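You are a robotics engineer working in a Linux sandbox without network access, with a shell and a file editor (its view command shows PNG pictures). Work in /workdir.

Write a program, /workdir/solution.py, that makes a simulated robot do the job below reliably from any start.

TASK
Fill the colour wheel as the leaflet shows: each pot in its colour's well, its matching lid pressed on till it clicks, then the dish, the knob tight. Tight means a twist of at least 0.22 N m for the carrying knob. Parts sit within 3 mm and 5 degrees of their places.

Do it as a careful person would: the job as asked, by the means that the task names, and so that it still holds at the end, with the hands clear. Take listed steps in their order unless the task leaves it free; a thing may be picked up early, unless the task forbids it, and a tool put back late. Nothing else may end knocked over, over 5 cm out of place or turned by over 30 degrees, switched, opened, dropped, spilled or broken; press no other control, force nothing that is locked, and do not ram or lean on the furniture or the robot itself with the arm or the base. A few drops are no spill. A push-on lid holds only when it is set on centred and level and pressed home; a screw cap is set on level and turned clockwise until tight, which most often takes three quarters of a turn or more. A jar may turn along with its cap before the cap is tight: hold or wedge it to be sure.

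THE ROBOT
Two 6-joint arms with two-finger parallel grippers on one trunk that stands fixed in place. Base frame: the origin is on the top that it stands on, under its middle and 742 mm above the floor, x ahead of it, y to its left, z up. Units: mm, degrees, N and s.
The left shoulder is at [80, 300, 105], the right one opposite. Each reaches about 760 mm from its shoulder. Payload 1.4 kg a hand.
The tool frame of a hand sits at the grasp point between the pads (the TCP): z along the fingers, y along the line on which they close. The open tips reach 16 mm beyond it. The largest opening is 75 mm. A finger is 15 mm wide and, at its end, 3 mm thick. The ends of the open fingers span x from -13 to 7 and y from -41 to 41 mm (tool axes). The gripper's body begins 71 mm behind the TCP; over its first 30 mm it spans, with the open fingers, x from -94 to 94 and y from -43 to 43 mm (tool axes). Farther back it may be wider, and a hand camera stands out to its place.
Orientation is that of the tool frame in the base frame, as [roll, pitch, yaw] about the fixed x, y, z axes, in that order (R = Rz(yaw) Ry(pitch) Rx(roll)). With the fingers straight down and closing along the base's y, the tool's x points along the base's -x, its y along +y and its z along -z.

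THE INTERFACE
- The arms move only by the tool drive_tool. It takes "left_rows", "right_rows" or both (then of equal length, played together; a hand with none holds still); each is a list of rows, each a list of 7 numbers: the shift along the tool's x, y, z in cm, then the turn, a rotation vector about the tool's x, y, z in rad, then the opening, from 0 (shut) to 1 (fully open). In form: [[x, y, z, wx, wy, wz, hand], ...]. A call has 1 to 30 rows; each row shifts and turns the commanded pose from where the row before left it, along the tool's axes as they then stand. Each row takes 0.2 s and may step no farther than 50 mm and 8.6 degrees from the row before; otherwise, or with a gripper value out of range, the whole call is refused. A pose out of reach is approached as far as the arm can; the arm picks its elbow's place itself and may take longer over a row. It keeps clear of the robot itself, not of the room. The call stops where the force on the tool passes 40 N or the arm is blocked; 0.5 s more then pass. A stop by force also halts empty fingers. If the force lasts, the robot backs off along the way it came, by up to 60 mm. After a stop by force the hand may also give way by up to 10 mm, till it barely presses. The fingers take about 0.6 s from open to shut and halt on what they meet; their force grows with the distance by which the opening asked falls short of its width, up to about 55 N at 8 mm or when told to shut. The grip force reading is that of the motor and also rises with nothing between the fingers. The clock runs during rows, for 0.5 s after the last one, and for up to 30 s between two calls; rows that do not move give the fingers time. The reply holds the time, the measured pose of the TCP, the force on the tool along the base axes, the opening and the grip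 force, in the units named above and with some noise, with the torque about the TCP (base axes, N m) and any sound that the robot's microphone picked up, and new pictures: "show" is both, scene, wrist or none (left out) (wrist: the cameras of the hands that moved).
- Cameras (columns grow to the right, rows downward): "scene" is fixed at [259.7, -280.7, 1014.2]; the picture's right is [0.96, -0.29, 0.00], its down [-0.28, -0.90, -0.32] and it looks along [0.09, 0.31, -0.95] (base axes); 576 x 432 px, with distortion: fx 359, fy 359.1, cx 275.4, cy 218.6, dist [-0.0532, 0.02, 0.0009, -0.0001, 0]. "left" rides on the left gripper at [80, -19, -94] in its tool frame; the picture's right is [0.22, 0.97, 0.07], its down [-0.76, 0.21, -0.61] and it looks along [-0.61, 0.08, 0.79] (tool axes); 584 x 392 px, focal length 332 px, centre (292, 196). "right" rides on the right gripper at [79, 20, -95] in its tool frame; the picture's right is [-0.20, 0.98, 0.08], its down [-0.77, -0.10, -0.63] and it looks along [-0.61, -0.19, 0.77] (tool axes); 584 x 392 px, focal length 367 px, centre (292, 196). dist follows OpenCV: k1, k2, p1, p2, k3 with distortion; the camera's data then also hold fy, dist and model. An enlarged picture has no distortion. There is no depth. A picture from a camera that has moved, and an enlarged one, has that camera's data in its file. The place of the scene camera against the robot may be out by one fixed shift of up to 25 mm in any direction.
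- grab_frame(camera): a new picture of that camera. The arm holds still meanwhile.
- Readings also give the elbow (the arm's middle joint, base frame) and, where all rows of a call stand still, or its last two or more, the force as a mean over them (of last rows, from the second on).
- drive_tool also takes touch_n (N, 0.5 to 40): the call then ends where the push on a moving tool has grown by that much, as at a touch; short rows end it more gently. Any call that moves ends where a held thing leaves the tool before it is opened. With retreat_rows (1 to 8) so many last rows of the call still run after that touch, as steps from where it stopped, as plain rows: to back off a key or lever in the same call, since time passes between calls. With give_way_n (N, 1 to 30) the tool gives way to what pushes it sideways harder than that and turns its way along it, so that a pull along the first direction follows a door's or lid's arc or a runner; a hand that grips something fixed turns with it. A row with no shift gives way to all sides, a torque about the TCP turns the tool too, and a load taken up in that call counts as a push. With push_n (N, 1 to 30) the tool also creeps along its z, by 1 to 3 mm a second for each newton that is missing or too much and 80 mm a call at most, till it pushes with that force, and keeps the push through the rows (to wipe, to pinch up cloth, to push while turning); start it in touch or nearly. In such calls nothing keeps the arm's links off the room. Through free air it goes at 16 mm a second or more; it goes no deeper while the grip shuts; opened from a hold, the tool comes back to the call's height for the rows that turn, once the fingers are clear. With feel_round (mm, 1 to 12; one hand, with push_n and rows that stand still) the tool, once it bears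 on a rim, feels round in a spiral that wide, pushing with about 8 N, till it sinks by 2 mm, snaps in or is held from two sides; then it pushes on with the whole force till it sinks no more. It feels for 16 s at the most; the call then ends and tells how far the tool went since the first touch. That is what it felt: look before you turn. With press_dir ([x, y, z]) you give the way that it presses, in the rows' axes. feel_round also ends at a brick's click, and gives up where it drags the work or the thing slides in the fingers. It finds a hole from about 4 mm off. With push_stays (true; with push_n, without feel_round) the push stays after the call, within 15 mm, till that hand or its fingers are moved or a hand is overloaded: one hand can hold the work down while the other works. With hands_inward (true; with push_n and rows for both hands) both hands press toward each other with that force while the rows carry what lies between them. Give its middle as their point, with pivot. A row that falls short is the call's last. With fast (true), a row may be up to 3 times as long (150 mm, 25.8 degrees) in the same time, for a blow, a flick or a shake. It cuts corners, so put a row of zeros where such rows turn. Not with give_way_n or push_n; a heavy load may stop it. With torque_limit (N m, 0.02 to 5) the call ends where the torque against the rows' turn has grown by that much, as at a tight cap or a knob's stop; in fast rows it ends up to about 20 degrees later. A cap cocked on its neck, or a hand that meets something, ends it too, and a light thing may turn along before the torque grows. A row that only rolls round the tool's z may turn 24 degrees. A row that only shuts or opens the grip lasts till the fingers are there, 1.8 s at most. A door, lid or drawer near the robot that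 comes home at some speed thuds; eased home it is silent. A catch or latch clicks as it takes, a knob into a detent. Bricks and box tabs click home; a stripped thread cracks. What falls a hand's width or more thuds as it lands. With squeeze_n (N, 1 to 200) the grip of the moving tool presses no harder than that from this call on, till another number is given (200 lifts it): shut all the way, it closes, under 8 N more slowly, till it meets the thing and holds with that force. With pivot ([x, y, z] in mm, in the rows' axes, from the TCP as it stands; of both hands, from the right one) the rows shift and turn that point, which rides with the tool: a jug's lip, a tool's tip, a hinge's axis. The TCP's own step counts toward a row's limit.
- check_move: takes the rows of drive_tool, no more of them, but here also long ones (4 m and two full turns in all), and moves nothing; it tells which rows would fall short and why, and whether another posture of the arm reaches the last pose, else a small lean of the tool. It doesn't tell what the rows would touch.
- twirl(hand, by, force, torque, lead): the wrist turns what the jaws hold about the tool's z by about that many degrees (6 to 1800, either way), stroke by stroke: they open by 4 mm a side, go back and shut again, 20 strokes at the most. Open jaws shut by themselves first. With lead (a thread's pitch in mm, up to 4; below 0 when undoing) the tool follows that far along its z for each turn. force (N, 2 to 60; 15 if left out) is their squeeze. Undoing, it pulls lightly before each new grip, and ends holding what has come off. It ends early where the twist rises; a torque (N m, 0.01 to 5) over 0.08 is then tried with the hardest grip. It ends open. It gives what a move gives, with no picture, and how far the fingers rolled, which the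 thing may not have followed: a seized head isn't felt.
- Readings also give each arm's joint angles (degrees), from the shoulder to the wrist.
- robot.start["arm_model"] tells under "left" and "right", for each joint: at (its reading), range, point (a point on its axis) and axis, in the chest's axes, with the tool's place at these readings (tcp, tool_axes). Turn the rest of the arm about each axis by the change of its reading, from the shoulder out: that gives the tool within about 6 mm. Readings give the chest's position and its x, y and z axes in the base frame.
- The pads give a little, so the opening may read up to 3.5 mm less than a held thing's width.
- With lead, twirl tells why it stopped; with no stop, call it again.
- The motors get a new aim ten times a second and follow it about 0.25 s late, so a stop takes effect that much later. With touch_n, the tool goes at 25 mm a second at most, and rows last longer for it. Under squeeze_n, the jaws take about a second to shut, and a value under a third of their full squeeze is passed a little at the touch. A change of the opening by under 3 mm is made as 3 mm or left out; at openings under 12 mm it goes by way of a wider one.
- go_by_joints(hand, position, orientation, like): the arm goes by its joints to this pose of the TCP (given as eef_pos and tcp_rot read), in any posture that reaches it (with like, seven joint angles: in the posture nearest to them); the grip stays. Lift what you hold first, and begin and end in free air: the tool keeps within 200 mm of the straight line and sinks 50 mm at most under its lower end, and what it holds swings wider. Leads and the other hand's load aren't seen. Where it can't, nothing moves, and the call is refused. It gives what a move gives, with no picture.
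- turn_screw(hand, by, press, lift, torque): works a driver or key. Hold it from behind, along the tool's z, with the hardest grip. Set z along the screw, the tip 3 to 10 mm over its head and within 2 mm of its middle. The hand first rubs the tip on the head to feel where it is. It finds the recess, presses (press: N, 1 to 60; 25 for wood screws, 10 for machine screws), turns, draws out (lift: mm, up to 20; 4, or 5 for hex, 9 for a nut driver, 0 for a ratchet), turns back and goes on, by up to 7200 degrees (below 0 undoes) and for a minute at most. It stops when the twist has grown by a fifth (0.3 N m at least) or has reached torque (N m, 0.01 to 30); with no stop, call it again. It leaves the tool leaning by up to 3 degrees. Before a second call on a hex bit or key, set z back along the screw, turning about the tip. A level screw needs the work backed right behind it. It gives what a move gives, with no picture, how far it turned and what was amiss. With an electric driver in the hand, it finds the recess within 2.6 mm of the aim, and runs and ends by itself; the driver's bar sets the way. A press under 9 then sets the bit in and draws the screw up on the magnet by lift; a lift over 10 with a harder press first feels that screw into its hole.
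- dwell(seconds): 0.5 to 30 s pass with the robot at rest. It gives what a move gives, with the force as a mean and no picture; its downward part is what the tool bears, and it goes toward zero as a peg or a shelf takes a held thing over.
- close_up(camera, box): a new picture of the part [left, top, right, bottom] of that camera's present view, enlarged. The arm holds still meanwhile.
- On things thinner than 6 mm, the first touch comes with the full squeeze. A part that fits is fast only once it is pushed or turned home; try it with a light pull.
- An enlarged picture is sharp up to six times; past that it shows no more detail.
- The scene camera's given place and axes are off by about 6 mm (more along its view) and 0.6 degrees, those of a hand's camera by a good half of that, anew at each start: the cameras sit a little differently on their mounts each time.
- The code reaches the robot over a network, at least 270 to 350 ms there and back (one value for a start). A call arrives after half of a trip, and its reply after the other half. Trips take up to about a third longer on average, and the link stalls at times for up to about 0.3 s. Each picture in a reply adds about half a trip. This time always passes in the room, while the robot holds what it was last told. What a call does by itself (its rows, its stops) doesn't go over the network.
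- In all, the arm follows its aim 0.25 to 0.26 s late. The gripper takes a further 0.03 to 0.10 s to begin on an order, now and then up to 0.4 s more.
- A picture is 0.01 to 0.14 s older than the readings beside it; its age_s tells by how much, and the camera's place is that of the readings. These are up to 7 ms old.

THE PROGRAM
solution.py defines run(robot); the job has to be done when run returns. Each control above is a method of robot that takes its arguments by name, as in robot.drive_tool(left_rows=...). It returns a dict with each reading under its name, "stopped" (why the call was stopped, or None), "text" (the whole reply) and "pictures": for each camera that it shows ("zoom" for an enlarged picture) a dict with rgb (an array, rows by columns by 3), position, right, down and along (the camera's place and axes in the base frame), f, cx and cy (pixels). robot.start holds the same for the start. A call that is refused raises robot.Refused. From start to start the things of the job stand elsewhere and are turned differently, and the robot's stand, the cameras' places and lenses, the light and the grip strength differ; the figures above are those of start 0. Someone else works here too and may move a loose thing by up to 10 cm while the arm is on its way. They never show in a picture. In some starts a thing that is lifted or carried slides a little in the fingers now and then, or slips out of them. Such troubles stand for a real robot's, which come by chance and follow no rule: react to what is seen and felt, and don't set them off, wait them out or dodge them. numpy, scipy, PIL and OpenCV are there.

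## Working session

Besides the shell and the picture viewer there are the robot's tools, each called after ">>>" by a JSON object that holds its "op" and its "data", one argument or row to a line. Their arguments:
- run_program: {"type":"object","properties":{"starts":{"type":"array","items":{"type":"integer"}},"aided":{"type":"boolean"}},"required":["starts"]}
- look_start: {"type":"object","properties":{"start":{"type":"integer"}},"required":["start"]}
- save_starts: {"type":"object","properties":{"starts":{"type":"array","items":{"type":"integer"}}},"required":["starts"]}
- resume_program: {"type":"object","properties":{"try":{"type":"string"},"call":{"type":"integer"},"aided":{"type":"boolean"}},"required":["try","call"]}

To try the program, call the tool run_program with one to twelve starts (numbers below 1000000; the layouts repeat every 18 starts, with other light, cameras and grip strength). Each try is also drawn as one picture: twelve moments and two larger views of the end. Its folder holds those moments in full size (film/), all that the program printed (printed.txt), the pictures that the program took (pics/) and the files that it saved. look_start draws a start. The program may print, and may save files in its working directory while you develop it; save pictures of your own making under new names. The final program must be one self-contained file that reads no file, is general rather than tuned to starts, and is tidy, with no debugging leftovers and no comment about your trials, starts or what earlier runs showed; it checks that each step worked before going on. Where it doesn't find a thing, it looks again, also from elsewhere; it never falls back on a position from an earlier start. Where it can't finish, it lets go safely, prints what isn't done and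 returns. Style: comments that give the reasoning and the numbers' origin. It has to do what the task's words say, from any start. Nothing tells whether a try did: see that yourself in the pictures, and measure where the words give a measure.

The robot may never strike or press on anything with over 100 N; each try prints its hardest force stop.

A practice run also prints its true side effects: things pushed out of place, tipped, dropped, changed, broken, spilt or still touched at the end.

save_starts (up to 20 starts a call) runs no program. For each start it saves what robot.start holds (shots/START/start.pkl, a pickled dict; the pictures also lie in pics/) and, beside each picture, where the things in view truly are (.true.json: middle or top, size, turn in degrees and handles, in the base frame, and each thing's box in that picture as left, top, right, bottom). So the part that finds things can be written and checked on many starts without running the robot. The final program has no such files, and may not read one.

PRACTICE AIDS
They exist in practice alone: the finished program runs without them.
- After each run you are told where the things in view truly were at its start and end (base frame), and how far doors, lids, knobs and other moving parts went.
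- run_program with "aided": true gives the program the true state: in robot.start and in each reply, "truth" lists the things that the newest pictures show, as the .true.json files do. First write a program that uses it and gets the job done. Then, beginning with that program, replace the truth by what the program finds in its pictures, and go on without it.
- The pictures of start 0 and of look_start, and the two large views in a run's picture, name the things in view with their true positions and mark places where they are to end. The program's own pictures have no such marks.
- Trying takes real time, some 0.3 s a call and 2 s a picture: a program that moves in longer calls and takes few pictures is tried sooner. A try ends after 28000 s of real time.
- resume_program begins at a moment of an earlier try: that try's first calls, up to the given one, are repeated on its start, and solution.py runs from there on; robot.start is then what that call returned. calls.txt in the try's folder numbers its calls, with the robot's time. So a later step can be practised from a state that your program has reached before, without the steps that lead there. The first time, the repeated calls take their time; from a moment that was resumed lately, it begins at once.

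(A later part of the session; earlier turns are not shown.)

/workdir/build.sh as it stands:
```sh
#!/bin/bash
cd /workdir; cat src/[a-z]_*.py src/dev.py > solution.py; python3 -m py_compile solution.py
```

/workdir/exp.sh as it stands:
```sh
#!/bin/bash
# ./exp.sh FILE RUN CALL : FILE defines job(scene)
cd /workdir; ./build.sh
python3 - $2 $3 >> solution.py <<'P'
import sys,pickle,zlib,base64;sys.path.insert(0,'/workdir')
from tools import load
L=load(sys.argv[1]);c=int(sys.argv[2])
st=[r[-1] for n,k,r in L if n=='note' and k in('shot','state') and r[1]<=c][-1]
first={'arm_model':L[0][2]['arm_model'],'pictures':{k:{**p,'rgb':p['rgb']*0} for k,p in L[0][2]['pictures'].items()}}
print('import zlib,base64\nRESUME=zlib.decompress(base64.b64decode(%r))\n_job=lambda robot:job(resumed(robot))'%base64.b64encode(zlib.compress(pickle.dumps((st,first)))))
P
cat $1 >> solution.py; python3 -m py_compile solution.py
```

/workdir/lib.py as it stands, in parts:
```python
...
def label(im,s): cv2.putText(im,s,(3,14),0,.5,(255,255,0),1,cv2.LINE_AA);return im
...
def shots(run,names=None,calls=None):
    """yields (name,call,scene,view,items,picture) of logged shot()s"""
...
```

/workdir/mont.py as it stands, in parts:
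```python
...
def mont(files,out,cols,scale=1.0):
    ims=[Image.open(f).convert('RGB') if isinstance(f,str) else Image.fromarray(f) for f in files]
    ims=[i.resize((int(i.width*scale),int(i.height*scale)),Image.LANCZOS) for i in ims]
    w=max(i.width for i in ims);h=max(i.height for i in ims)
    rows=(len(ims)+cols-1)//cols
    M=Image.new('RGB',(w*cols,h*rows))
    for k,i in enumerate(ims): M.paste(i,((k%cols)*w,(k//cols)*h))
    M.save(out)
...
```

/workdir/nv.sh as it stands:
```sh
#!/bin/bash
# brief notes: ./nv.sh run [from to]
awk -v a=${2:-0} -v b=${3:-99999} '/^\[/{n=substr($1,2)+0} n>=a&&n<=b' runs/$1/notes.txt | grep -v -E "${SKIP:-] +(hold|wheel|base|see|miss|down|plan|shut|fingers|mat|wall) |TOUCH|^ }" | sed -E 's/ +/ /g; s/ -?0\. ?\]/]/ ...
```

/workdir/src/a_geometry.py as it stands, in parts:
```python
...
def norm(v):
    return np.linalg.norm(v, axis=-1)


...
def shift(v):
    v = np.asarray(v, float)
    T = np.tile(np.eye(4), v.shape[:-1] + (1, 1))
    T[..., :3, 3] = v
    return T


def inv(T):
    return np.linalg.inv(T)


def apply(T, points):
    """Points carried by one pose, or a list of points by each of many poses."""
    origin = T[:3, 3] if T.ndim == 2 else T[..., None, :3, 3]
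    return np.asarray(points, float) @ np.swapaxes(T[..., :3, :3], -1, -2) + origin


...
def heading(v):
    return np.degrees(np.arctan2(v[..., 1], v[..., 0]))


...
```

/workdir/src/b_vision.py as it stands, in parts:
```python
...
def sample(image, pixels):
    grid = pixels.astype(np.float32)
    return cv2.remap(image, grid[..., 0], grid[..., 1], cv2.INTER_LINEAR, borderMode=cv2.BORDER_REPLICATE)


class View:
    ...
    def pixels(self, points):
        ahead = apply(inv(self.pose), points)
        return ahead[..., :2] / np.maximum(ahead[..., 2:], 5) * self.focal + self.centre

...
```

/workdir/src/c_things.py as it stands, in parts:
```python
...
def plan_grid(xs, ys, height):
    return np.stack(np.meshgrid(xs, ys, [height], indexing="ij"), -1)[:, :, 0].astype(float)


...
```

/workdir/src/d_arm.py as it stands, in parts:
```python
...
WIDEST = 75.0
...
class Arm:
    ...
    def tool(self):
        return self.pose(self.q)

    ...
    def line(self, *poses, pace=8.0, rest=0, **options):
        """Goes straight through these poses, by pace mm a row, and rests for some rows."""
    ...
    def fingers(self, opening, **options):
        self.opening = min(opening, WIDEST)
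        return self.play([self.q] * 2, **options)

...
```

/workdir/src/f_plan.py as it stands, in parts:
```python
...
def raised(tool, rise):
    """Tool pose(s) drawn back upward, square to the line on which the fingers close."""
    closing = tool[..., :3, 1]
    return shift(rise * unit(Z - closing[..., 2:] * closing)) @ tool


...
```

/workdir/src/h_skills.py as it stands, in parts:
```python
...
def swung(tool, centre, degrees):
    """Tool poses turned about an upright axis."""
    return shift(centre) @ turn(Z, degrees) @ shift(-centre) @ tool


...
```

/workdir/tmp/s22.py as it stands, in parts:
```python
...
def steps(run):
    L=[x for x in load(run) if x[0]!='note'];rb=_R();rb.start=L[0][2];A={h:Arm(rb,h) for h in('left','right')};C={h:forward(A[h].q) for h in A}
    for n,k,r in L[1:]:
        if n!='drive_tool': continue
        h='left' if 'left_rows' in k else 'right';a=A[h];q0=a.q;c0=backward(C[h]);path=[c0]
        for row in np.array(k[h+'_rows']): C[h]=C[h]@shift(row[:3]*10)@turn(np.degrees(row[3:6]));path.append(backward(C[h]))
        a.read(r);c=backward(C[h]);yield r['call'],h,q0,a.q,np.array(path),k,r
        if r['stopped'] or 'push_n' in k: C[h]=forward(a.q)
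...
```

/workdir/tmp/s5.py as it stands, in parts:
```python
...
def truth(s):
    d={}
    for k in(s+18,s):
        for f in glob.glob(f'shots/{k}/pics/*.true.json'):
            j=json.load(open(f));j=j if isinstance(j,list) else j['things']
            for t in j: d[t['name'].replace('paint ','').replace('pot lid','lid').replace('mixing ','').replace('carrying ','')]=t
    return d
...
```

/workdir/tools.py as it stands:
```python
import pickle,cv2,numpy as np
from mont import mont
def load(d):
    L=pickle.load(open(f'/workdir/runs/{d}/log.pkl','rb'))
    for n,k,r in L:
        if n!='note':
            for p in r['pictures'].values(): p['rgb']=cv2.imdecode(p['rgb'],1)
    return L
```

>>> {"op": "resume_program", "data": {
  "try": "033_start24",
  "call": 382
}}

```text
start 24: the program ran to its end; ended at 1046 s after 20 calls; force stops 0; side effects: cw knob is still touched; picture: runs/034_start24/film.png
truly, at the start (base frame, mm): red paint pot middle [315.0, 363.0, 23.0], turned -23.0 degrees; orange paint pot middle [234.0, 160.0, 23.0], turned 65.0 degrees; yellow paint pot middle [466.0, -81.0, 23.0], turned 89.0 degrees; green paint pot middle [337.0, 231.0, 23.0], turned 42.0 degrees; teal paint pot middle [314.0, 160.0, 23.0], turned -59.0 degrees; blue paint pot middle [470.0, 324.0, 23.0], turned -85.0 degrees; purple paint pot middle [130.0, 87.0, 11.0], turned -173.0 degrees; pink paint pot middle [239.0, 301.0, 23.0], turned 69.0 degrees; mixing dish middle [436.0, -284.0, 16.0], turned -147.0 degrees; red pot lid middle [178.0, -23.0, 11.0], turned -89.0 degrees; orange pot lid middle [170.0, -374.0, 8.0], turned 147.0 degrees; yellow pot lid middle [271.0, -337.0, 11.0], turned -101.0 degrees; green pot lid middle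 [350.0, -153.0, 11.0], turned 56.0 degrees; teal pot lid middle [269.0, -197.0, 11.0], turned 177.0 degrees; blue pot lid middle [239.0, -143.0, 11.0], turned -65.0 degrees; purple pot lid middle [185.0, -254.0, 11.0], turned -150.0 degrees
truly, at the end (base frame, mm): red paint pot middle [420.0, 9.0, 39.0], turned -62.0 degrees; yellow paint pot middle [338.0, -72.0, 39.0], turned 95.0 degrees; green paint pot middle [337.0, 231.0, 23.0], turned 42.0 degrees; teal paint pot middle [256.0, 10.0, 39.0], turned -88.0 degrees; blue paint pot middle [470.0, 324.0, 23.0], turned -85.0 degrees; purple paint pot middle [130.0, 87.0, 11.0], turned -173.0 degrees; mixing dish middle [338.0, 11.0, 85.0], turned -95.0 degrees; red pot lid middle [420.0, 9.0, 58.0], turned -51.0 degrees; orange pot lid middle [169.0, -375.0, 8.0], turned 146.0 degrees; yellow pot lid middle [338.0, -72.0, 58.0], turned -47.0 degrees; green pot lid middle [350.0, -153.0, 11.0], turned 56.0 degrees; teal pot lid middle [256.0, 10.0, 58.0], turned -157.0 degrees; blue pot lid middle [239.0, -143.0, 11.0], turned -65.0 degrees; purple pot lid middle [185.0, -254.0, 11.0], turned -150.0 degrees; carrying knob middle [338.0, 10.0, 111.0], turned -74.0 degrees; wheel base middle [338.0, 10.0, 55.0], turned -91.0 degrees
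```

```bash
cd /workdir && ./nv.sh 034_start24 | head -100
```

```text
[0 1007s] resumed [-0. -0. 0.1 -0. 0.]
[0 1007s] resumed [ 0.1 -0.1 0.2 -0.1 -0.1 -0.1]
[1 1009s] -40 -37.94 [ 2.7 -2.5 4.9] [-1.7 1.7 0.7]
[1 1009s] heading 0.61
[2 1011s] -42.0 -40.79 [ 2.3 -2.5 5. ] [-0.9 0.5 0.7]
[2 1011s] heading 0.69
[3 1013s] -44.0 -42.63 [ 1.7 -2.1 5.3] [-0.5 0.1 0.6]
[3 1013s] heading 0.66
[4 1015s] -46.0 -44.6 [ 2.6 -2.5 4.7] [-2.3 2. 0.4]
[4 1015s] heading 0.65
[5 1017s] -48.0 -46.65 [ 2.1 -1.7 4.7] [-2.2 1.2 1.1]
[5 1017s] heading 0.58
[6 1019s] -50.0 -48.55 [ 1.3 -0.5 3.9] [-2.8 1.5 1.1]
[6 1019s] heading -0.18
[7 1021s] -52.0 -50.44 [ 1.9 -1.7 4.9] [-2.4 1.3 1.4]
[7 1021s] heading -0.38
[8 1023s] -54.0 -52.14 [ 1.7 -1. 3.8] [-2. 1.7 1.8]
[8 1023s] heading -0.54
[9 1024s] -56.0 -53.97 [ 1.1 -0.5 3.6] [-2.1 1.7 1.9]
[9 1024s] heading -0.59
[10 1026s] -58.0 -55.37 [ 1. -0.9 4.6] [-1.5 1.1 2.8]
[10 1026s] heading -0.55
[11 1028s] -60.0 -57.11 [-0.2 2.] [-3.3 2.9 3.2]
[11 1028s] heading -0.61
[12 1030s] -62.0 -58.88 [-0.9 2.8 0.6] [-2.7 2.6 3.8]
[12 1030s] heading -0.57
[13 1032s] -64.0 -60.68 [-1.3 2. -0.3] [-2.1 1.7 4.1]
[13 1032s] heading -0.13
[14 1034s] -66.0 -62.42 [-2.7 2.6 -0.1] [-1.6 0.8 4.3]
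[14 1034s] heading -0.62
[15 1036s] -68.0 -65.06 [-2.2 2.8 0.2] [-0.8 0.8 3.4]
[15 1036s] heading -0.8
[16 1038s] -70.0 -68.49 [ 0.2 -0.2 2.8] [-1. -0.1 1.4]
[16 1038s] heading -0.76
[17 1040s] -68.0 -68.46 [-0.7 2. 1.5] [-2.6 1.3 -1.5]
[17 1040s] heading -0.31
[18 1042s] -66.0 -68.23 [1.1 1.3 2.1] [ 0.6 4.4 -3.7]
[18 1042s] heading -0.44
[19 1043s] -64.0 -66.57 [-0.6 1.9 0.1] [-1.6 0.3 -3.7]
[19 1043s] heading -0.32
[20 1045s] -62.0 -63.73 [-1.6 2.7 -0.2] [-0.7 -0.5 -3.3]
[20 1045s] heading -0.31
[20 1045s] cpu 2.62
```

```bash
cd /workdir && cat > tmp/s41.py <<'E'
from lib import *
L=load('034_start24');o=[]
for n,k,r in L[1:]:
    if n!='note':
        print(r['call'],r['left_width'],r['left_grip_force'],r['left_tcp_rot'],r['left_torque'],r['left_eef_pos'],r['text'].split('\n')[-1][:50])
        if r['call'] in(1,5,8,11,13,14,15,16,18,20):
            o.append(label(cv2.resize(r['pictures']['left']['rgb'][110:330,170:430],None,fx=1.5,fy=1.5,interpolation=cv2.INTER_CUBIC),str(r['call'])))
mont(o,'tmp/a.png',4)
import json
for f in glob.glob('shots/24/pics/*true.json'):
    for t in json.load(open(f)):
        if 'wheel' in str(t) or 'knob' in str(t): print(t)
E
./py tmp/s41.py
```

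```text
1 35.3 52.8 [179.9, 19.7, 151.7] [-0.17, 0.17, 0.07] [334.5, 0.7, 127.9] chest axes: [[1.0, 0.0, 0.0], [0.0, 1.0, 0.0], [0.
2 35.3 53.5 [179.7, 19.6, 148.8] [-0.09, 0.05, 0.07] [334.2, 0.5, 127.7] chest axes: [[1.0, 0.0, 0.0], [0.0, 1.0, 0.0], [0.
3 35.3 53.4 [179.5, 19.6, 146.9] [-0.05, 0.01, 0.06] [334.0, 0.4, 127.7] chest axes: [[1.0, 0.0, 0.0], [0.0, 1.0, 0.0], [0.
4 35.3 52.8 [179.4, 19.8, 144.9] [-0.23, 0.2, 0.04] [333.7, 0.3, 127.6] chest axes: [[1.0, 0.0, 0.0], [0.0, 1.0, 0.0], [0.
5 35.3 52.7 [179.2, 19.8, 142.8] [-0.22, 0.12, 0.11] [334.1, 0.7, 127.6] chest axes: [[1.0, 0.0, 0.0], [0.0, 1.0, 0.0], [0.
6 35.3 52.4 [179.2, 19.7, 140.9] [-0.28, 0.15, 0.11] [333.7, 0.3, 127.5] chest axes: [[1.0, 0.0, 0.0], [0.0, 1.0, 0.0], [0.
7 35.3 53.2 [179.2, 19.7, 139.0] [-0.24, 0.13, 0.14] [333.9, 0.6, 127.6] chest axes: [[1.0, 0.0, 0.0], [0.0, 1.0, 0.0], [0.
8 35.3 53.1 [179.2, 19.6, 137.3] [-0.2, 0.17, 0.18] [333.7, 0.4, 127.5] chest axes: [[1.0, 0.0, 0.0], [0.0, 1.0, 0.0], [0.
9 35.3 52.6 [179.3, 19.6, 135.5] [-0.21, 0.17, 0.19] [333.6, 0.3, 127.5] chest axes: [[1.0, 0.0, 0.0], [0.0, 1.0, 0.0], [0.
10 35.3 53.1 [179.3, 19.5, 134.1] [-0.15, 0.11, 0.28] [333.9, 0.6, 127.5] chest axes: [[1.0, 0.0, 0.0], [0.0, 1.0, 0.0], [0.
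11 35.3 52.9 [179.1, 19.5, 132.3] [-0.33, 0.29, 0.32] [333.5, 0.2, 127.4] chest axes: [[1.0, 0.0, 0.0], [0.0, 1.0, 0.0], [0.
12 35.3 53.4 [179.0, 19.5, 130.5] [-0.27, 0.26, 0.38] [333.5, 0.1, 127.3] chest axes: [[1.0, 0.0, 0.0], [0.0, 1.0, 0.0], [0.
13 35.3 53.3 [179.0, 19.4, 128.7] [-0.21, 0.17, 0.41] [333.6, 0.3, 127.3] chest axes: [[1.0, 0.0, 0.0], [0.0, 1.0, 0.0], [0.
14 35.3 52.9 [178.8, 19.4, 126.9] [-0.16, 0.08, 0.43] [333.6, 0.1, 127.3] chest axes: [[1.0, 0.0, 0.0], [0.0, 1.0, 0.0], [0.
15 35.0 53.0 [178.6, 19.5, 124.2] [-0.08, 0.08, 0.34] [334.2, 0.2, 127.4] chest axes: [[1.0, 0.0, 0.0], [0.0, 1.0, 0.0], [0.
16 34.7 53.2 [178.4, 19.5, 120.7] [-0.1, -0.01, 0.14] [334.8, -0.1, 127.5] chest axes: [[1.0, 0.0, 0.0], [0.0, 1.0, 0.0], [0.
17 34.7 52.8 [178.3, 19.5, 120.7] [-0.26, 0.13, -0.15] [334.5, -0.3, 127.5] chest axes: [[1.0, 0.0, 0.0], [0.0, 1.0, 0.0], [0.
18 34.7 52.8 [178.2, 19.5, 120.9] [0.06, 0.44, -0.37] [334.5, 0.1, 127.8] chest axes: [[1.0, 0.0, 0.0], [0.0, 1.0, 0.0], [0.
19 34.7 53.0 [178.3, 19.6, 122.6] [-0.16, 0.03, -0.37] [334.8, 0.1, 127.6] chest axes: [[1.0, 0.0, 0.0], [0.0, 1.0, 0.0], [0.
20 34.7 53.3 [178.5, 19.6, 125.5] [-0.07, -0.05, -0.33] [335.1, 0.3, 127.5] chest axes: [[1.0, 0.0, 0.0], [0.0, 1.0, 0.0], [0.
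```

View /workdir/tmp/a.png

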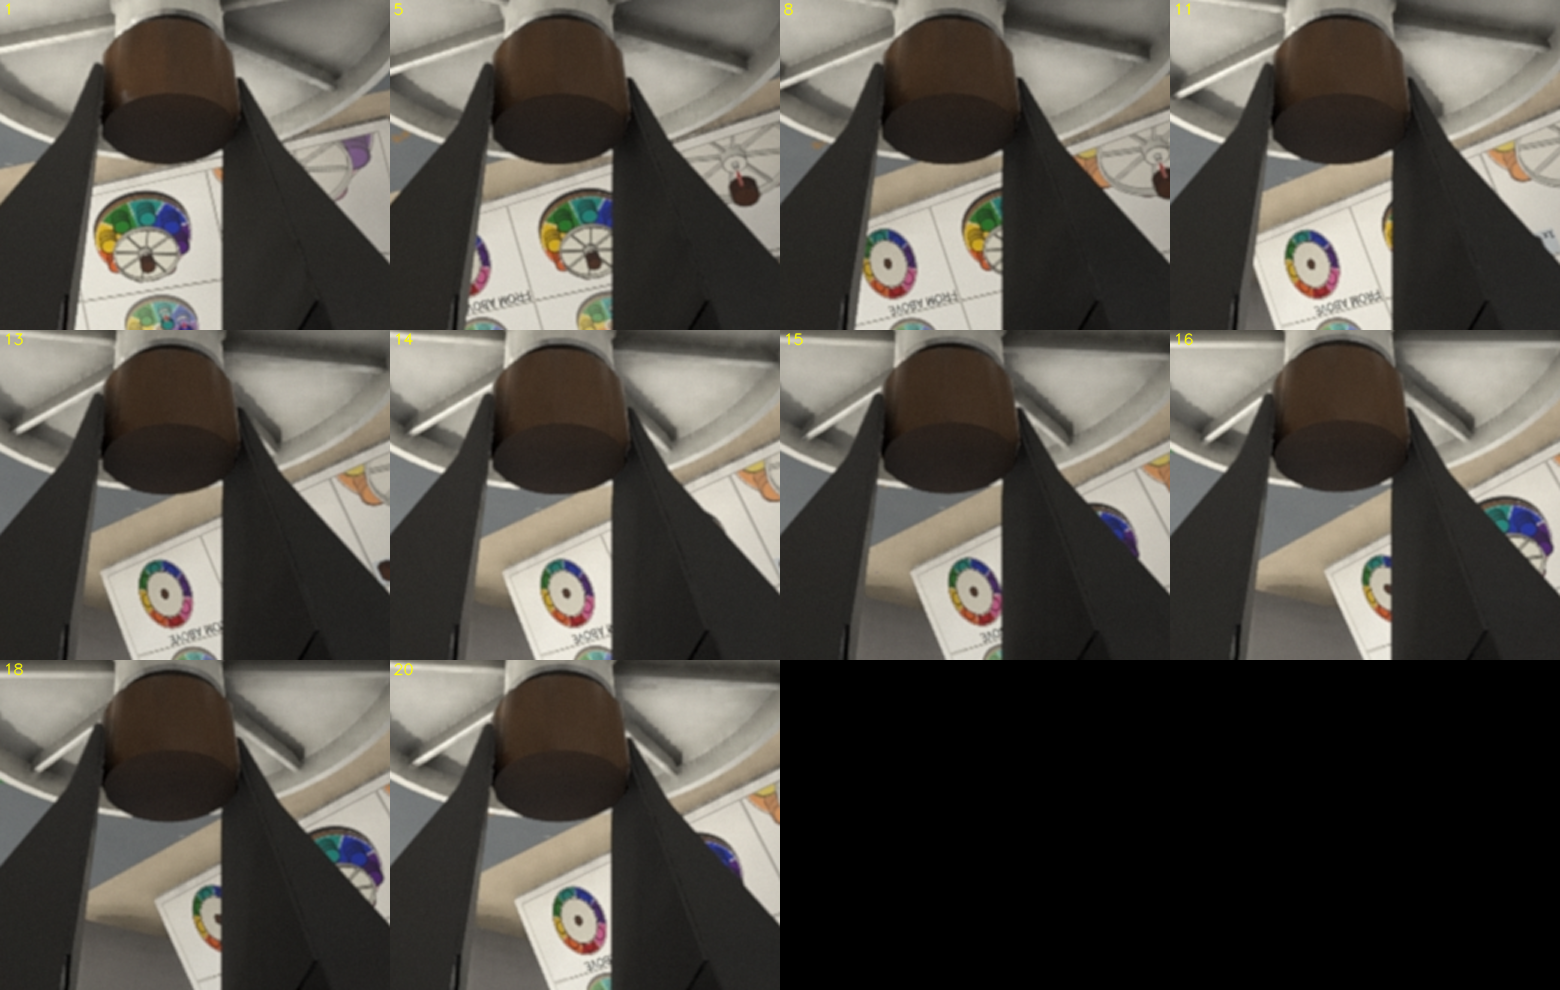

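```bash
cd /workdir
grep -l -E "left the tool|slipped" runs/*/notes.txt; grep -h -B8 -A6 -E "left the tool" runs/*/notes.txt | cut -c1-160 | head -40; grep -h " hold " runs/03[0]*/notes.txt runs/02[12]*/notes.txt | awk '{print}' | grep -v -E "\] 0 \[" | cut -c1-140 | head -20; grep -h check runs/030_start10/notes.txt runs/02[12]*/notes.txt | cut -c1-120
```

```text
runs/021_start24/notes.txt
runs/022_start10/notes.txt
[440 1051s]   check dish [-0.1 -0.1 0.1 -0.1 0.1 -0. ] 0.8 0
[440 1051s]   plan knob  cost 3.5 direct 3.5 stops 1
[443 1064s]    see pink pot 0.75 [-2.2 -2.4 -0.7] at [ 63.1 292.8 -1.2] tilt 0.48
[443 1064s]    see knob 0.58 [-2.6 -0.7 -2.8] at [-21.4 317.6 0. ] tilt 0.08
[443 1064s]   plan knob  cost 2.58 direct 2.58 stops 1
[443 1064s]  take knob left [ 14. 15. 114. 21. -6. -9.] pitch 34.0 lean 0.0
[445 1068s]    down [-0.3 0.8 1.4 0. 0.1 -0.1]
[447 1072s]    shut 33.4 34.94 [ 0.8 -0.7 -0.2 0.1 -0.1 -0.3]
[448 1074s]     > stopped in row 6 (left hand): the held thing left the tool; the commanded pose is now the measured one
[448 1074s] TROUBLE the knob slipped out
[455 1093s]   plan knob  cost 3.49 direct 3.49 stops 1
[457 1099s]    see pink pot 0.78 [-0.5 0.1 -0.3] at [ 62.7 292.9 -1.5] tilt 0.42
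[457 1099s]    see knob 0.52 [-4.2 2. -2.2] at [-15.2 318.4 -0.3] tilt 0.31
[457 1099s]   plan knob  cost 2.63 direct 2.63 stops 1
[457 1099s]  take knob left [ 14. 16. 112. 21. -7. -10.] pitch 34.0 lean 0.0
[25 324s]    hold [ 0.6 -0.2 -0.3 1.1 -0. -1.2] 3 [0.51, 0.52, 0.52, 0.53, 0.5]
[148 591s]    hold [-1.8 0. 4.3 -3.3 13.6 5.4] 4 [0.26, 0.16, 0.19, 0.19, 0.29]
[231 779s]    hold [-0.9 -0.8 -1. 1.9 -1. -0.9] 1 [0.51, 0.55, 0.53, 0.55, 0.53]
[253 829s]    hold [-0.4 -0.3 -0.8 1.6 -2.2 -0.7] 1 [0.57, 0.66, 0.66, 0.66, 0.65]
[78 275s]    hold [ 0.1 0.6 0.1 0.3 -2. -0.3] 68 112
[81 282s]    hold [-0.3 -0.2 -0.8 -0.1 -2. 0.1] 53 112
[82 284s]    hold [-0.3 0.3 1.4 0.4 1.9 -0.3] 53 112
[83 286s]    hold [ 0.5 -0.1 0.1 0.3 1.3 -0.1] 61 112
[87 307s]    hold [ 0.1 0.1 -2.3 -0.1 1. 0.1] 54 90
[90 313s]    hold [ 2.5 -1.4 -3.8 -0.4 -1.4 0.4] 56 112
[91 316s]    hold [-2.1 1.3 2.8 0.2 0.4 -0.2] 47 112
[92 317s]    hold [ 0. 0. 0.6 0.2 1.4 -0.2] 49 90
[93 318s]    hold [ 0.7 -0. 0.6 0. 2.3 -0. ] 47 90
[94 320s]    hold [-1.2 0.1 -0.6 -0.6 -3.5 0.5] 54 112
[95 322s]    hold [-0.3 -0. -0. -0.1 -0.7 0.1] 47 112
[96 323s]    hold [ 1.7 -0.6 -1.9 0.1 0.3 -0.1] 37 112
[100 345s]    hold [-0.8 0.3 0.8 0.1 0.4 -0.1] 27 112
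[116 374s]    hold [ 0.1 0.3 0.5 0.4 -1.4 -0.3] 77 123
[119 381s]    hold [ 0.1 -0.1 -0.1 0.1 0.2 -0.1] 79 123
[120 383s]    hold [ 0.5 -0.1 -0.5 -0.1 0.2 0.1] 73 123
[11 293s]   check red pot [-0.8 0.4 -0.4 0.9 1.1 -0. ] 0.61 0.0
[30 333s]   check orange pot [ 0.2 0. -0.2 0.2 0.2 0. ] 0.72 0.0
[52 379s]   check yellow pot [-2.4 0.9 1.1 -0. 0.4 -0. ] 0.75 0.0
[73 425s]   check green pot [ 2.6 1.7 -0.5 0.1 -0.4 0. ] 0.72 0.0
[95 473s]   check teal pot [-0.7 0.4 0.3 -0. 0. -0. ] 0.7 0.0
[132 551s]   check blue pot [ 0.1 -0.6 -0. -0.6 0. 0. ] 0.78 0.0
[152 597s]   check purple pot [ 1.2 -0. -0.5 0.1 1.1 -0. ] 0.7 0.0
[172 636s]   check pink pot [ 0.1 0.7 -0.2 1. -0.1 0. ] 0.62 0.0
[192 682s]   check orange lid [ 1.1 0.4 -0.1 -0.2 0.2 0. ] 0.72 0.0
[213 726s]   check yellow lid [ 0.3 0.5 -0.3 -0.4 -0.1 0. ] 0.66 0.0
[242 804s]   check green lid [0.2 0.1 0.3 1.2 0.8 0. ] 0.54 0.0
[264 850s]   check teal lid [ 0.4 0.3 -0.1 -1.6 -0.1 -0. ] 0.59 0.0
[285 899s]   check dish [-0. -0. 0.1 -0.1 0. 0. ] 0.8 0
[106 353s]   check red pot [-1.3 1.2 0.4 0. 0.1 0. ] 0.58 0.0
[134 420s]   check yellow pot [-2.1 1. 0.9 -0.1 0. 0. ] 0.79 0.0
[163 475s]   check teal pot [-2.1 1.2 0.7 -0.3 0. -0. ] 0.69 0.0
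[209 571s]   check red lid [ 0.5 -0.4 -0.3 -0.2 -0.3 -0. ] 0.74 0.0
[234 621s]   check yellow lid [ 3.7 1.9 -2.7 0.8 -2.1 -0. ] 0.65 0.0
[98 313s]   check red pot [-0.7 0.5 0.9 0.1 0.2 -0. ] 0.82 0.0
[121 358s]   check yellow pot [-0.3 -0.6 0.5 -0.1 0. -0. ] 0.86 0.0
[168 473s]   check teal pot [-1.2 1.1 1.4 0.8 0.5 -0. ] 0.66 0.0
[194 522s]   check red lid [ 1.3 -0.8 -1.4 -0.7 -1.2 -0. ] 0.56 0.0
[222 577s]   check yellow lid [ 1.6 0.8 -1.7 0.1 -1.3 -0. ] 0.6 0
[248 623s]   check teal lid [ 1.1 1.5 -2.6 1.2 -0.1 0. ] 0.44 0
[279 711s]   check dish [-0. -0. 0.1 -0.1 0.1 0. ] 0.84 0
[97 311s]   check red pot [-1.2 0.9 0.4 0.3 0.5 0. ] 0.75 0.0
[138 394s]   check yellow pot [-2. 1. 1. 0.2 0.6 -0. ] 0.8 0.0
[159 437s]   check teal pot [-0.3 0. 0.1 -0. -0. -0. ] 0.7 0.0
[201 536s]   check red lid [ 0.3 -0.3 -0.3 -0.5 -0.1 0. ] 0.71 0.0
[284 720s]   check yellow lid [-0.4 -0.1 0.2 -0.5 0.5 -0. ] 0.7 0.0
[410 987s]   check teal lid [-0.3 -0.4 0.8 -1.6 0.5 -0. ] 0.56 0.0
[440 1051s]   check dish [-0.1 -0.1 0.1 -0.1 0.1 -0. ] 0.8 0
[249 616s]   check red pot [-1. 1.2 0.8 1. 0.5 -0. ] 0.78 0.0
[267 658s]   check yellow pot [ 0.4 0.3 -0.4 0.3 -0.1 -0. ] 0.83 0.0
[285 700s]   check teal pot [-0.2 0.5 0.2 0.4 0.1 -0. ] 0.69 0.0
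[313 758s]   check red lid [-1.2 0.6 1.2 -0.3 -0.3 -0. ] 0.49 0.0
[343 825s]   check yellow lid [ 0. -0.1 -0. -0.4 1.1 0. ] 0.54 0.0
[366 874s]   check teal lid [ 0. -0.4 0.4 -2. 1.3 0. ] 0.44 0.0
[389 928s]   check dish [-0. -0.1 0.1 -0.2 0. 0. ] 0.85 0
```

```bash
cd /workdir && grep -h -B6 -A8 -E "slipped" runs/021_start24/notes.txt | cut -c1-170; sed -n 1,40p tmp/fake.py; sed -n 1,25p tmp/s5.py; du -sh runs; df -h . | tail -1
```

```text
[300 769s]   set [ 0.4 -0.7 9.9 -2.6 -3.8 0. ] [ 3. -3.5 8.4]
[301 774s]   stroke 88 [ 5.9 0.3 -3. -0.2 0.3 -85.6] [ 1.5 -0.1 6.9 -3.3 2.3 0. ] [ 2.8 -2.6 6.3] [5.9 4.6 1.1] 35.3
[302 775s]    hold [ 2.3 0.6 -4.6 -1.1 2.5 0.4] 30 82
[302 775s]    wheel [-1.2 0.3 -0.5 -0.1 1.1 1.7] 0.71
[302 775s]    base [-0.2 0.2 0.5 0.2 0.1 -0. ] 0.74
[302 775s]   seen [ 1.4 0.1 6.6 -3.6 1.7 0.1]
[306 788s] TROUBLE the knob slipped out
[351 928s] TROUBLE the knob was not found
[390 1028s]   plan knob  cost inf direct inf stops 83
[390 1028s] TROUBLE the knob is out of the hands' reach
[390 1028s]   plan knob  cost inf direct inf stops 83
[390 1028s] TROUBLE the knob is out of the hands' reach
[390 1028s]   plan knob  cost inf direct inf stops 83
[390 1028s] TROUBLE the knob is out of the hands' reach
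[390 1028s]   plan knob  cost inf direct inf stops 83
from lib import *
class Fake:
    def __init__(s,start):
        s.start=start;s.T={};s.w={'left':75,'right':75};s.rows=0
        for h in s.w: s.T[h]=shift(start[h+'_eef_pos']);s.T[h][:3,:3]=Rotation.from_euler('xyz',start[h+'_tcp_rot'],degrees=True).as_matrix()
    def drive_tool(s,**k):
        r=dict(stopped=None,text='',pictures=s.start['pictures'])
        for h in s.w:
            for row in k.get(h+'_rows',[]):
                row=np.array(row);assert norm(row[:3])<5 and norm(row[3:6])<.15,row;s.T[h]=s.T[h]@shift(row[:3]*10)@turn(np.degrees(row[3:6]));s.w[h]=max(39,row[6]*75);s.rows+=1
            r.update({h+'_eef_pos':s.T[h][:3,3],h+'_tcp_rot':Rotation.from_matrix(s.T[h][:3,:3]).as_euler('xyz',degrees=True),h+'_width':s.w[h],h+'_ft_force':[0,0,0]})
        return r
if __name__=='__main__':
    s=4;O,V,F=pickle.load(open(f'tmp/c{s}.pkl','rb'));rb=Fake(load(runof(s))[0][2]);S=Scene([Arm(rb,h) for h in('left','right')]);S.wheel.pose=np.eye(4)
    for a,b in zip(S.arms,O.arms): a.foot,a.offsets,a.camera=b.foot,b.offsets,b.camera;a.play(paced(np.linspace(a.q,PARKED)))
    S.stand=a.foot@inv(a.mount)
    for t,u in zip(S.parts,O.parts): t.tint,t.scale=u.tint,u.scale
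    S.measure_room(V);t0=time.time()
    for a in S.arms:
        for v in sweep(S,a,own_half(S,a),7): print(v.q.round(),a.tool[:3,3].round(),rb.rows,time.time()-t0)
    S.identify(S.parts,V);print([(t.name,round(t.merit,2)) if t.pose is not None else (t.name,None) for t in S.parts],time.time()-t0)
    for t in S.parts:
        if t.pose is not None:
          for _ in range(3):
            a,tool,stop=plan_carry(S,t);travel(S,a,a.posture(raised(tool,HOVER)));a.load=t;a.hold=inv(tool)@t.pose;t.lose();_,tl,stop=plan_carry(S,t,a);travel(S,a,a.posture(raised(tl,HOVER+20)));a.load=None;t.pose=stop
            print(a.side,a.posture(tool).round(),a.posture(tl).round(),round(angle(tl[:3,0],stop[:3,2])-90),stop[:3,3].round(),rb.rows,round(time.time()-t0))
            if np.allclose(stop,t.place): break
        t.pose=t.place;t.home=True
from lib import *
import json
def truth(s):
    d={}
    for k in(s+18,s):
        for f in glob.glob(f'shots/{k}/pics/*.true.json'):
            j=json.load(open(f));j=j if isinstance(j,list) else j['things']
            for t in j: d[t['name'].replace('paint ','').replace('pot lid','lid').replace('mixing ','').replace('carrying ','')]=t
    return d
class R: pass
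def calib(s):
    L=load(runof(s));rb=R();rb.start=L[0][2];arms=[Arm(rb,h) for h in('left','right')];S=Scene(arms);S.wheel.pose=np.eye(4);stand=shift([-430,-30,-6]);first=True;extra=[];t0=time.time()
    for a in arms: a.foot=stand@a.mount
    for a in arms:
        rs=[r for n,k,r in L[1:] if n=='drive_tool' and a.side in r['pictures']]
        for r in rs[:5]:
            a.read(r);v=a.view(r['pictures'][a.side]);T=S.sight_wheel(v,200 if first else 80,range(0,360,5) if first else(0,))
            if T is None: print('miss',a.side);continue
            if first: stand=inv(shift(T[:3,3])@turn(Z,heading(T[:3,0])))@stand
            first=False;S.add_sighting(v,T);e=S.calibrate(stand)
        extra+=[(a,r) for r in rs[5:]]
    S.learn_colours();V=[x[0] for x in S.sightings];F=[]
    for i,(a,r) in enumerate(extra): a.read(r);(V if i%6<3 else F).append(a.view(r['pictures'][a.side]))
    print(s,'rms',round(e,2),'scale',round(S.wheel.scale*150,1),truth(s)['dish']['size'][0],[gap(a.bracket,a.camera)[:3].round(1) for a in arms],[a.balance for a in arms],round(time.time()-t0))
    return S,V,F
2.2G	runs
/dev/vda        252G  5.1G   77G   7% /
```

```bash
cd /workdir && cat > tmp/s42.py <<'E'
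from lib import *
o=[]
for run in('030_start10','021_start24'):
  got=[]
  for n,c,S,v,it,p in shots(run,['hover','check','hold']):
    for t,T in it:
        if t.name=='dish' and norm(T[:3,3]-v.eye)<190 and (n!='hold' or 'hold' not in got):
            got.append(n)
            P=plan_grid(np.arange(-115,115,.6),np.arange(-115,115,.6),13)
            im=np.clip(sample(v.rgb,v.pixels(apply(T,P))),0,255).astype('u1')[::-1,::-1].copy()
            print(run,n,c,'frame heading in base',heading((inv(S.stand)@T)[:3,0]).round(1))
            o+=[label(im,f'{n} {c}')]
mont(o,'tmp/a.png',4)
E
./py tmp/s42.py; grep -o "mixing dish middle[^;]*" -r runs/021_start24/*.txt runs/030_start10/*.txt | head; ls runs/030_start10; python3 -c "
import sys;sys.path[:0]=['.','tmp']
from s5 import truth
for s in (10,6):print(truth(s)['dish'],truth(s).get('wheel base'))"
```

```text
030_start10 hover 55 frame heading in base 2.7
030_start10 hover 266 frame heading in base 2.7
030_start10 hold 274 frame heading in base -177.7
030_start10 check 285 frame heading in base 2.6
021_start24 hover 250 frame heading in base 0.0
021_start24 hold 256 frame heading in base 179.8
021_start24 check 279 frame heading in base -0.2
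calls.txt
film
film.png
log.pkl
notes.txt
pics
printed.txt
solution.py
{'name': 'mixing dish', 'centre': [589.0, -218.0, 16.0], 'size': [147.0, 147.0, 23.0], 'yaw': -138.0, 'tilt': 0, 'foot_top_z': [4.0, 27.0]} {'name': 'wheel base', 'centre': [491.0, 71.0, 53.0], 'size': [217.0, 217.0, 98.0], 'yaw': -87.0, 'tilt': 0, 'foot_top_z': [4.0, 102.0], 'box': [0, 9, 102, 243]}
{'name': 'mixing dish', 'centre': [436.0, -284.0, 16.0], 'size': [152.0, 152.0, 24.0], 'yaw': -147.0, 'tilt': 0, 'foot_top_z': [5.0, 28.0]} None
```

View /workdir/tmp/a.png

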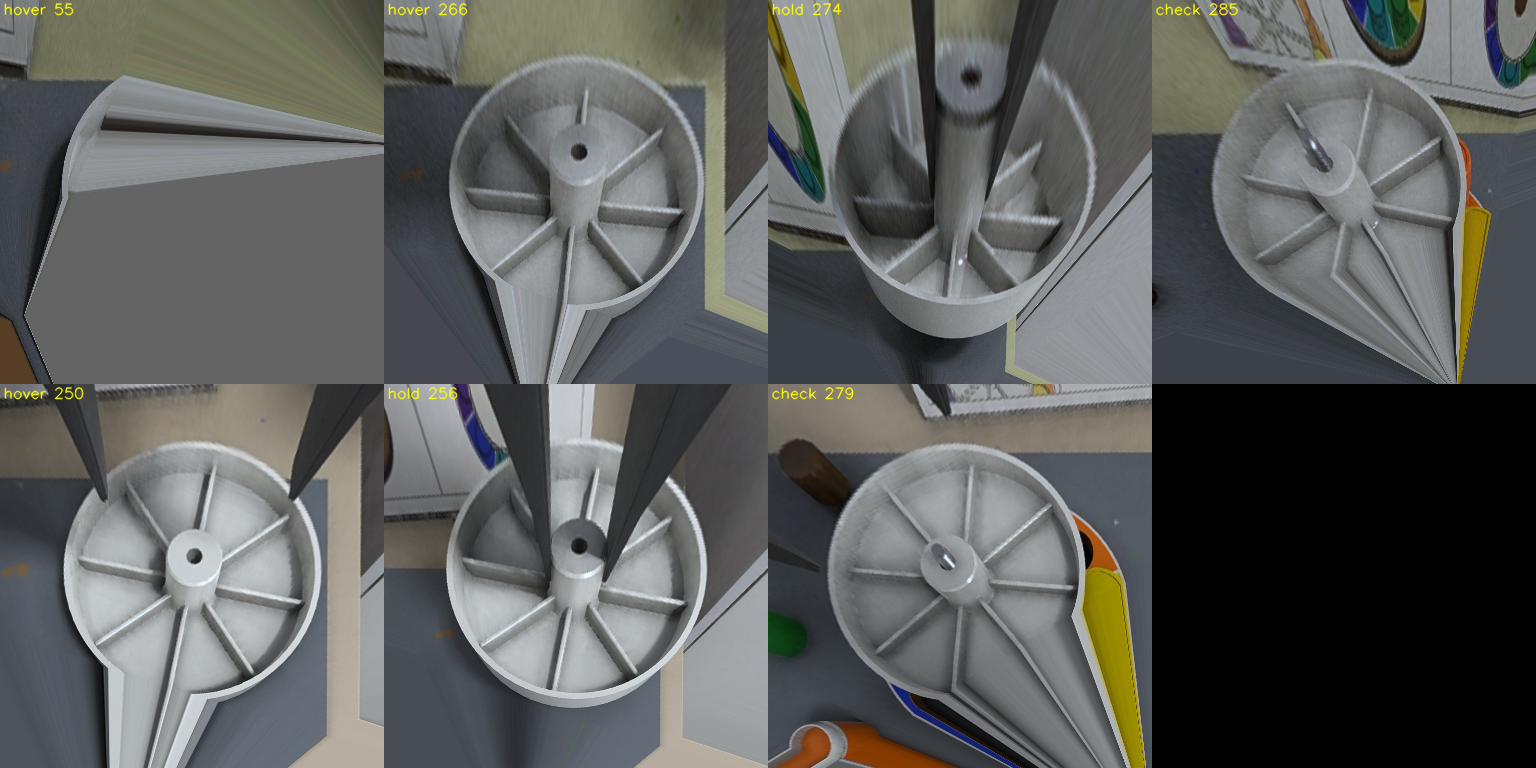

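```bash
cd /workdir && cat > exp/p7.py <<'E'
def job(S):
    a=S.arms[0];a.load=None;a.fingers(WIDEST)
    a.line(raised(a.tool,40))
    a.line(shift([60,0,0])@swung(a.tool,a.tool[:3,3],-30),show='wrist')
    for b in ([150,150,300,290],[280,150,430,290],[150,250,300,390],[280,250,430,390]): a.robot.close_up(camera='left',box=b)
E
./exp.sh exp/p7.py 033_start24 90
```

```text
(no output)
```

>>> {"op": "resume_program", "data": {
  "try": "033_start24",
  "call": 382
}}

```text
start 24: the program ran to its end; ended at 1015 s after 7 calls; force stops 0; side effects: none; picture: runs/035_start24/film.png
truly, at the start (base frame, mm): red paint pot middle [315.0, 363.0, 23.0], turned -23.0 degrees; orange paint pot middle [234.0, 160.0, 23.0], turned 65.0 degrees; yellow paint pot middle [466.0, -81.0, 23.0], turned 89.0 degrees; green paint pot middle [337.0, 231.0, 23.0], turned 42.0 degrees; teal paint pot middle [314.0, 160.0, 23.0], turned -59.0 degrees; blue paint pot middle [470.0, 324.0, 23.0], turned -85.0 degrees; purple paint pot middle [130.0, 87.0, 11.0], turned -173.0 degrees; pink paint pot middle [239.0, 301.0, 23.0], turned 69.0 degrees; mixing dish middle [436.0, -284.0, 16.0], turned -147.0 degrees; red pot lid middle [178.0, -23.0, 11.0], turned -89.0 degrees; orange pot lid middle [170.0, -374.0, 8.0], turned 147.0 degrees; yellow pot lid middle [271.0, -337.0, 11.0], turned -101.0 degrees; green pot lid middle [350.0, -153.0, 11.0], turned 56.0 degrees; teal pot lid middle [269.0, -197.0, 11.0], turned 177.0 degrees; blue pot lid middle [239.0, -143.0, 11.0], turned -65.0 degrees; purple pot lid middle [185.0, -254.0, 11.0], turned -150.0 degrees
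truly, at the end (base frame, mm): red paint pot middle [420.0, 9.0, 39.0], turned -62.0 degrees; yellow paint pot middle [338.0, -72.0, 39.0], turned 95.0 degrees; green paint pot middle [337.0, 231.0, 23.0], turned 42.0 degrees; teal paint pot middle [256.0, 10.0, 39.0], turned -88.0 degrees; blue paint pot middle [470.0, 324.0, 23.0], turned -85.0 degrees; purple paint pot middle [130.0, 87.0, 11.0], turned -173.0 degrees; mixing dish middle [338.0, 11.0, 85.0], turned -95.0 degrees; red pot lid middle [420.0, 9.0, 58.0], turned -51.0 degrees; orange pot lid middle [169.0, -375.0, 8.0], turned 146.0 degrees; yellow pot lid middle [338.0, -72.0, 58.0], turned -47.0 degrees; green pot lid middle [350.0, -153.0, 11.0], turned 56.0 degrees; teal pot lid middle [256.0, 10.0, 58.0], turned -157.0 degrees; blue pot lid middle [239.0, -143.0, 11.0], turned -65.0 degrees; purple pot lid middle [185.0, -254.0, 11.0], turned -150.0 degrees; carrying knob middle [338.0, 10.0, 111.0], turned -18.0 degrees; wheel base middle [338.0, 10.0, 55.0], turned -91.0 degrees
```

```bash
cd /workdir && cat > tmp/s43.py <<'E'
from lib import *
L=load('035_start24');o=[cv2.resize(p['rgb'],(500,450)) for n,k,r in L[1:] if n!='note' for p in r['pictures'].values()]
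mont(o,'tmp/a.png',3)
E
./py tmp/s43.py
```

```text
(no output)
```

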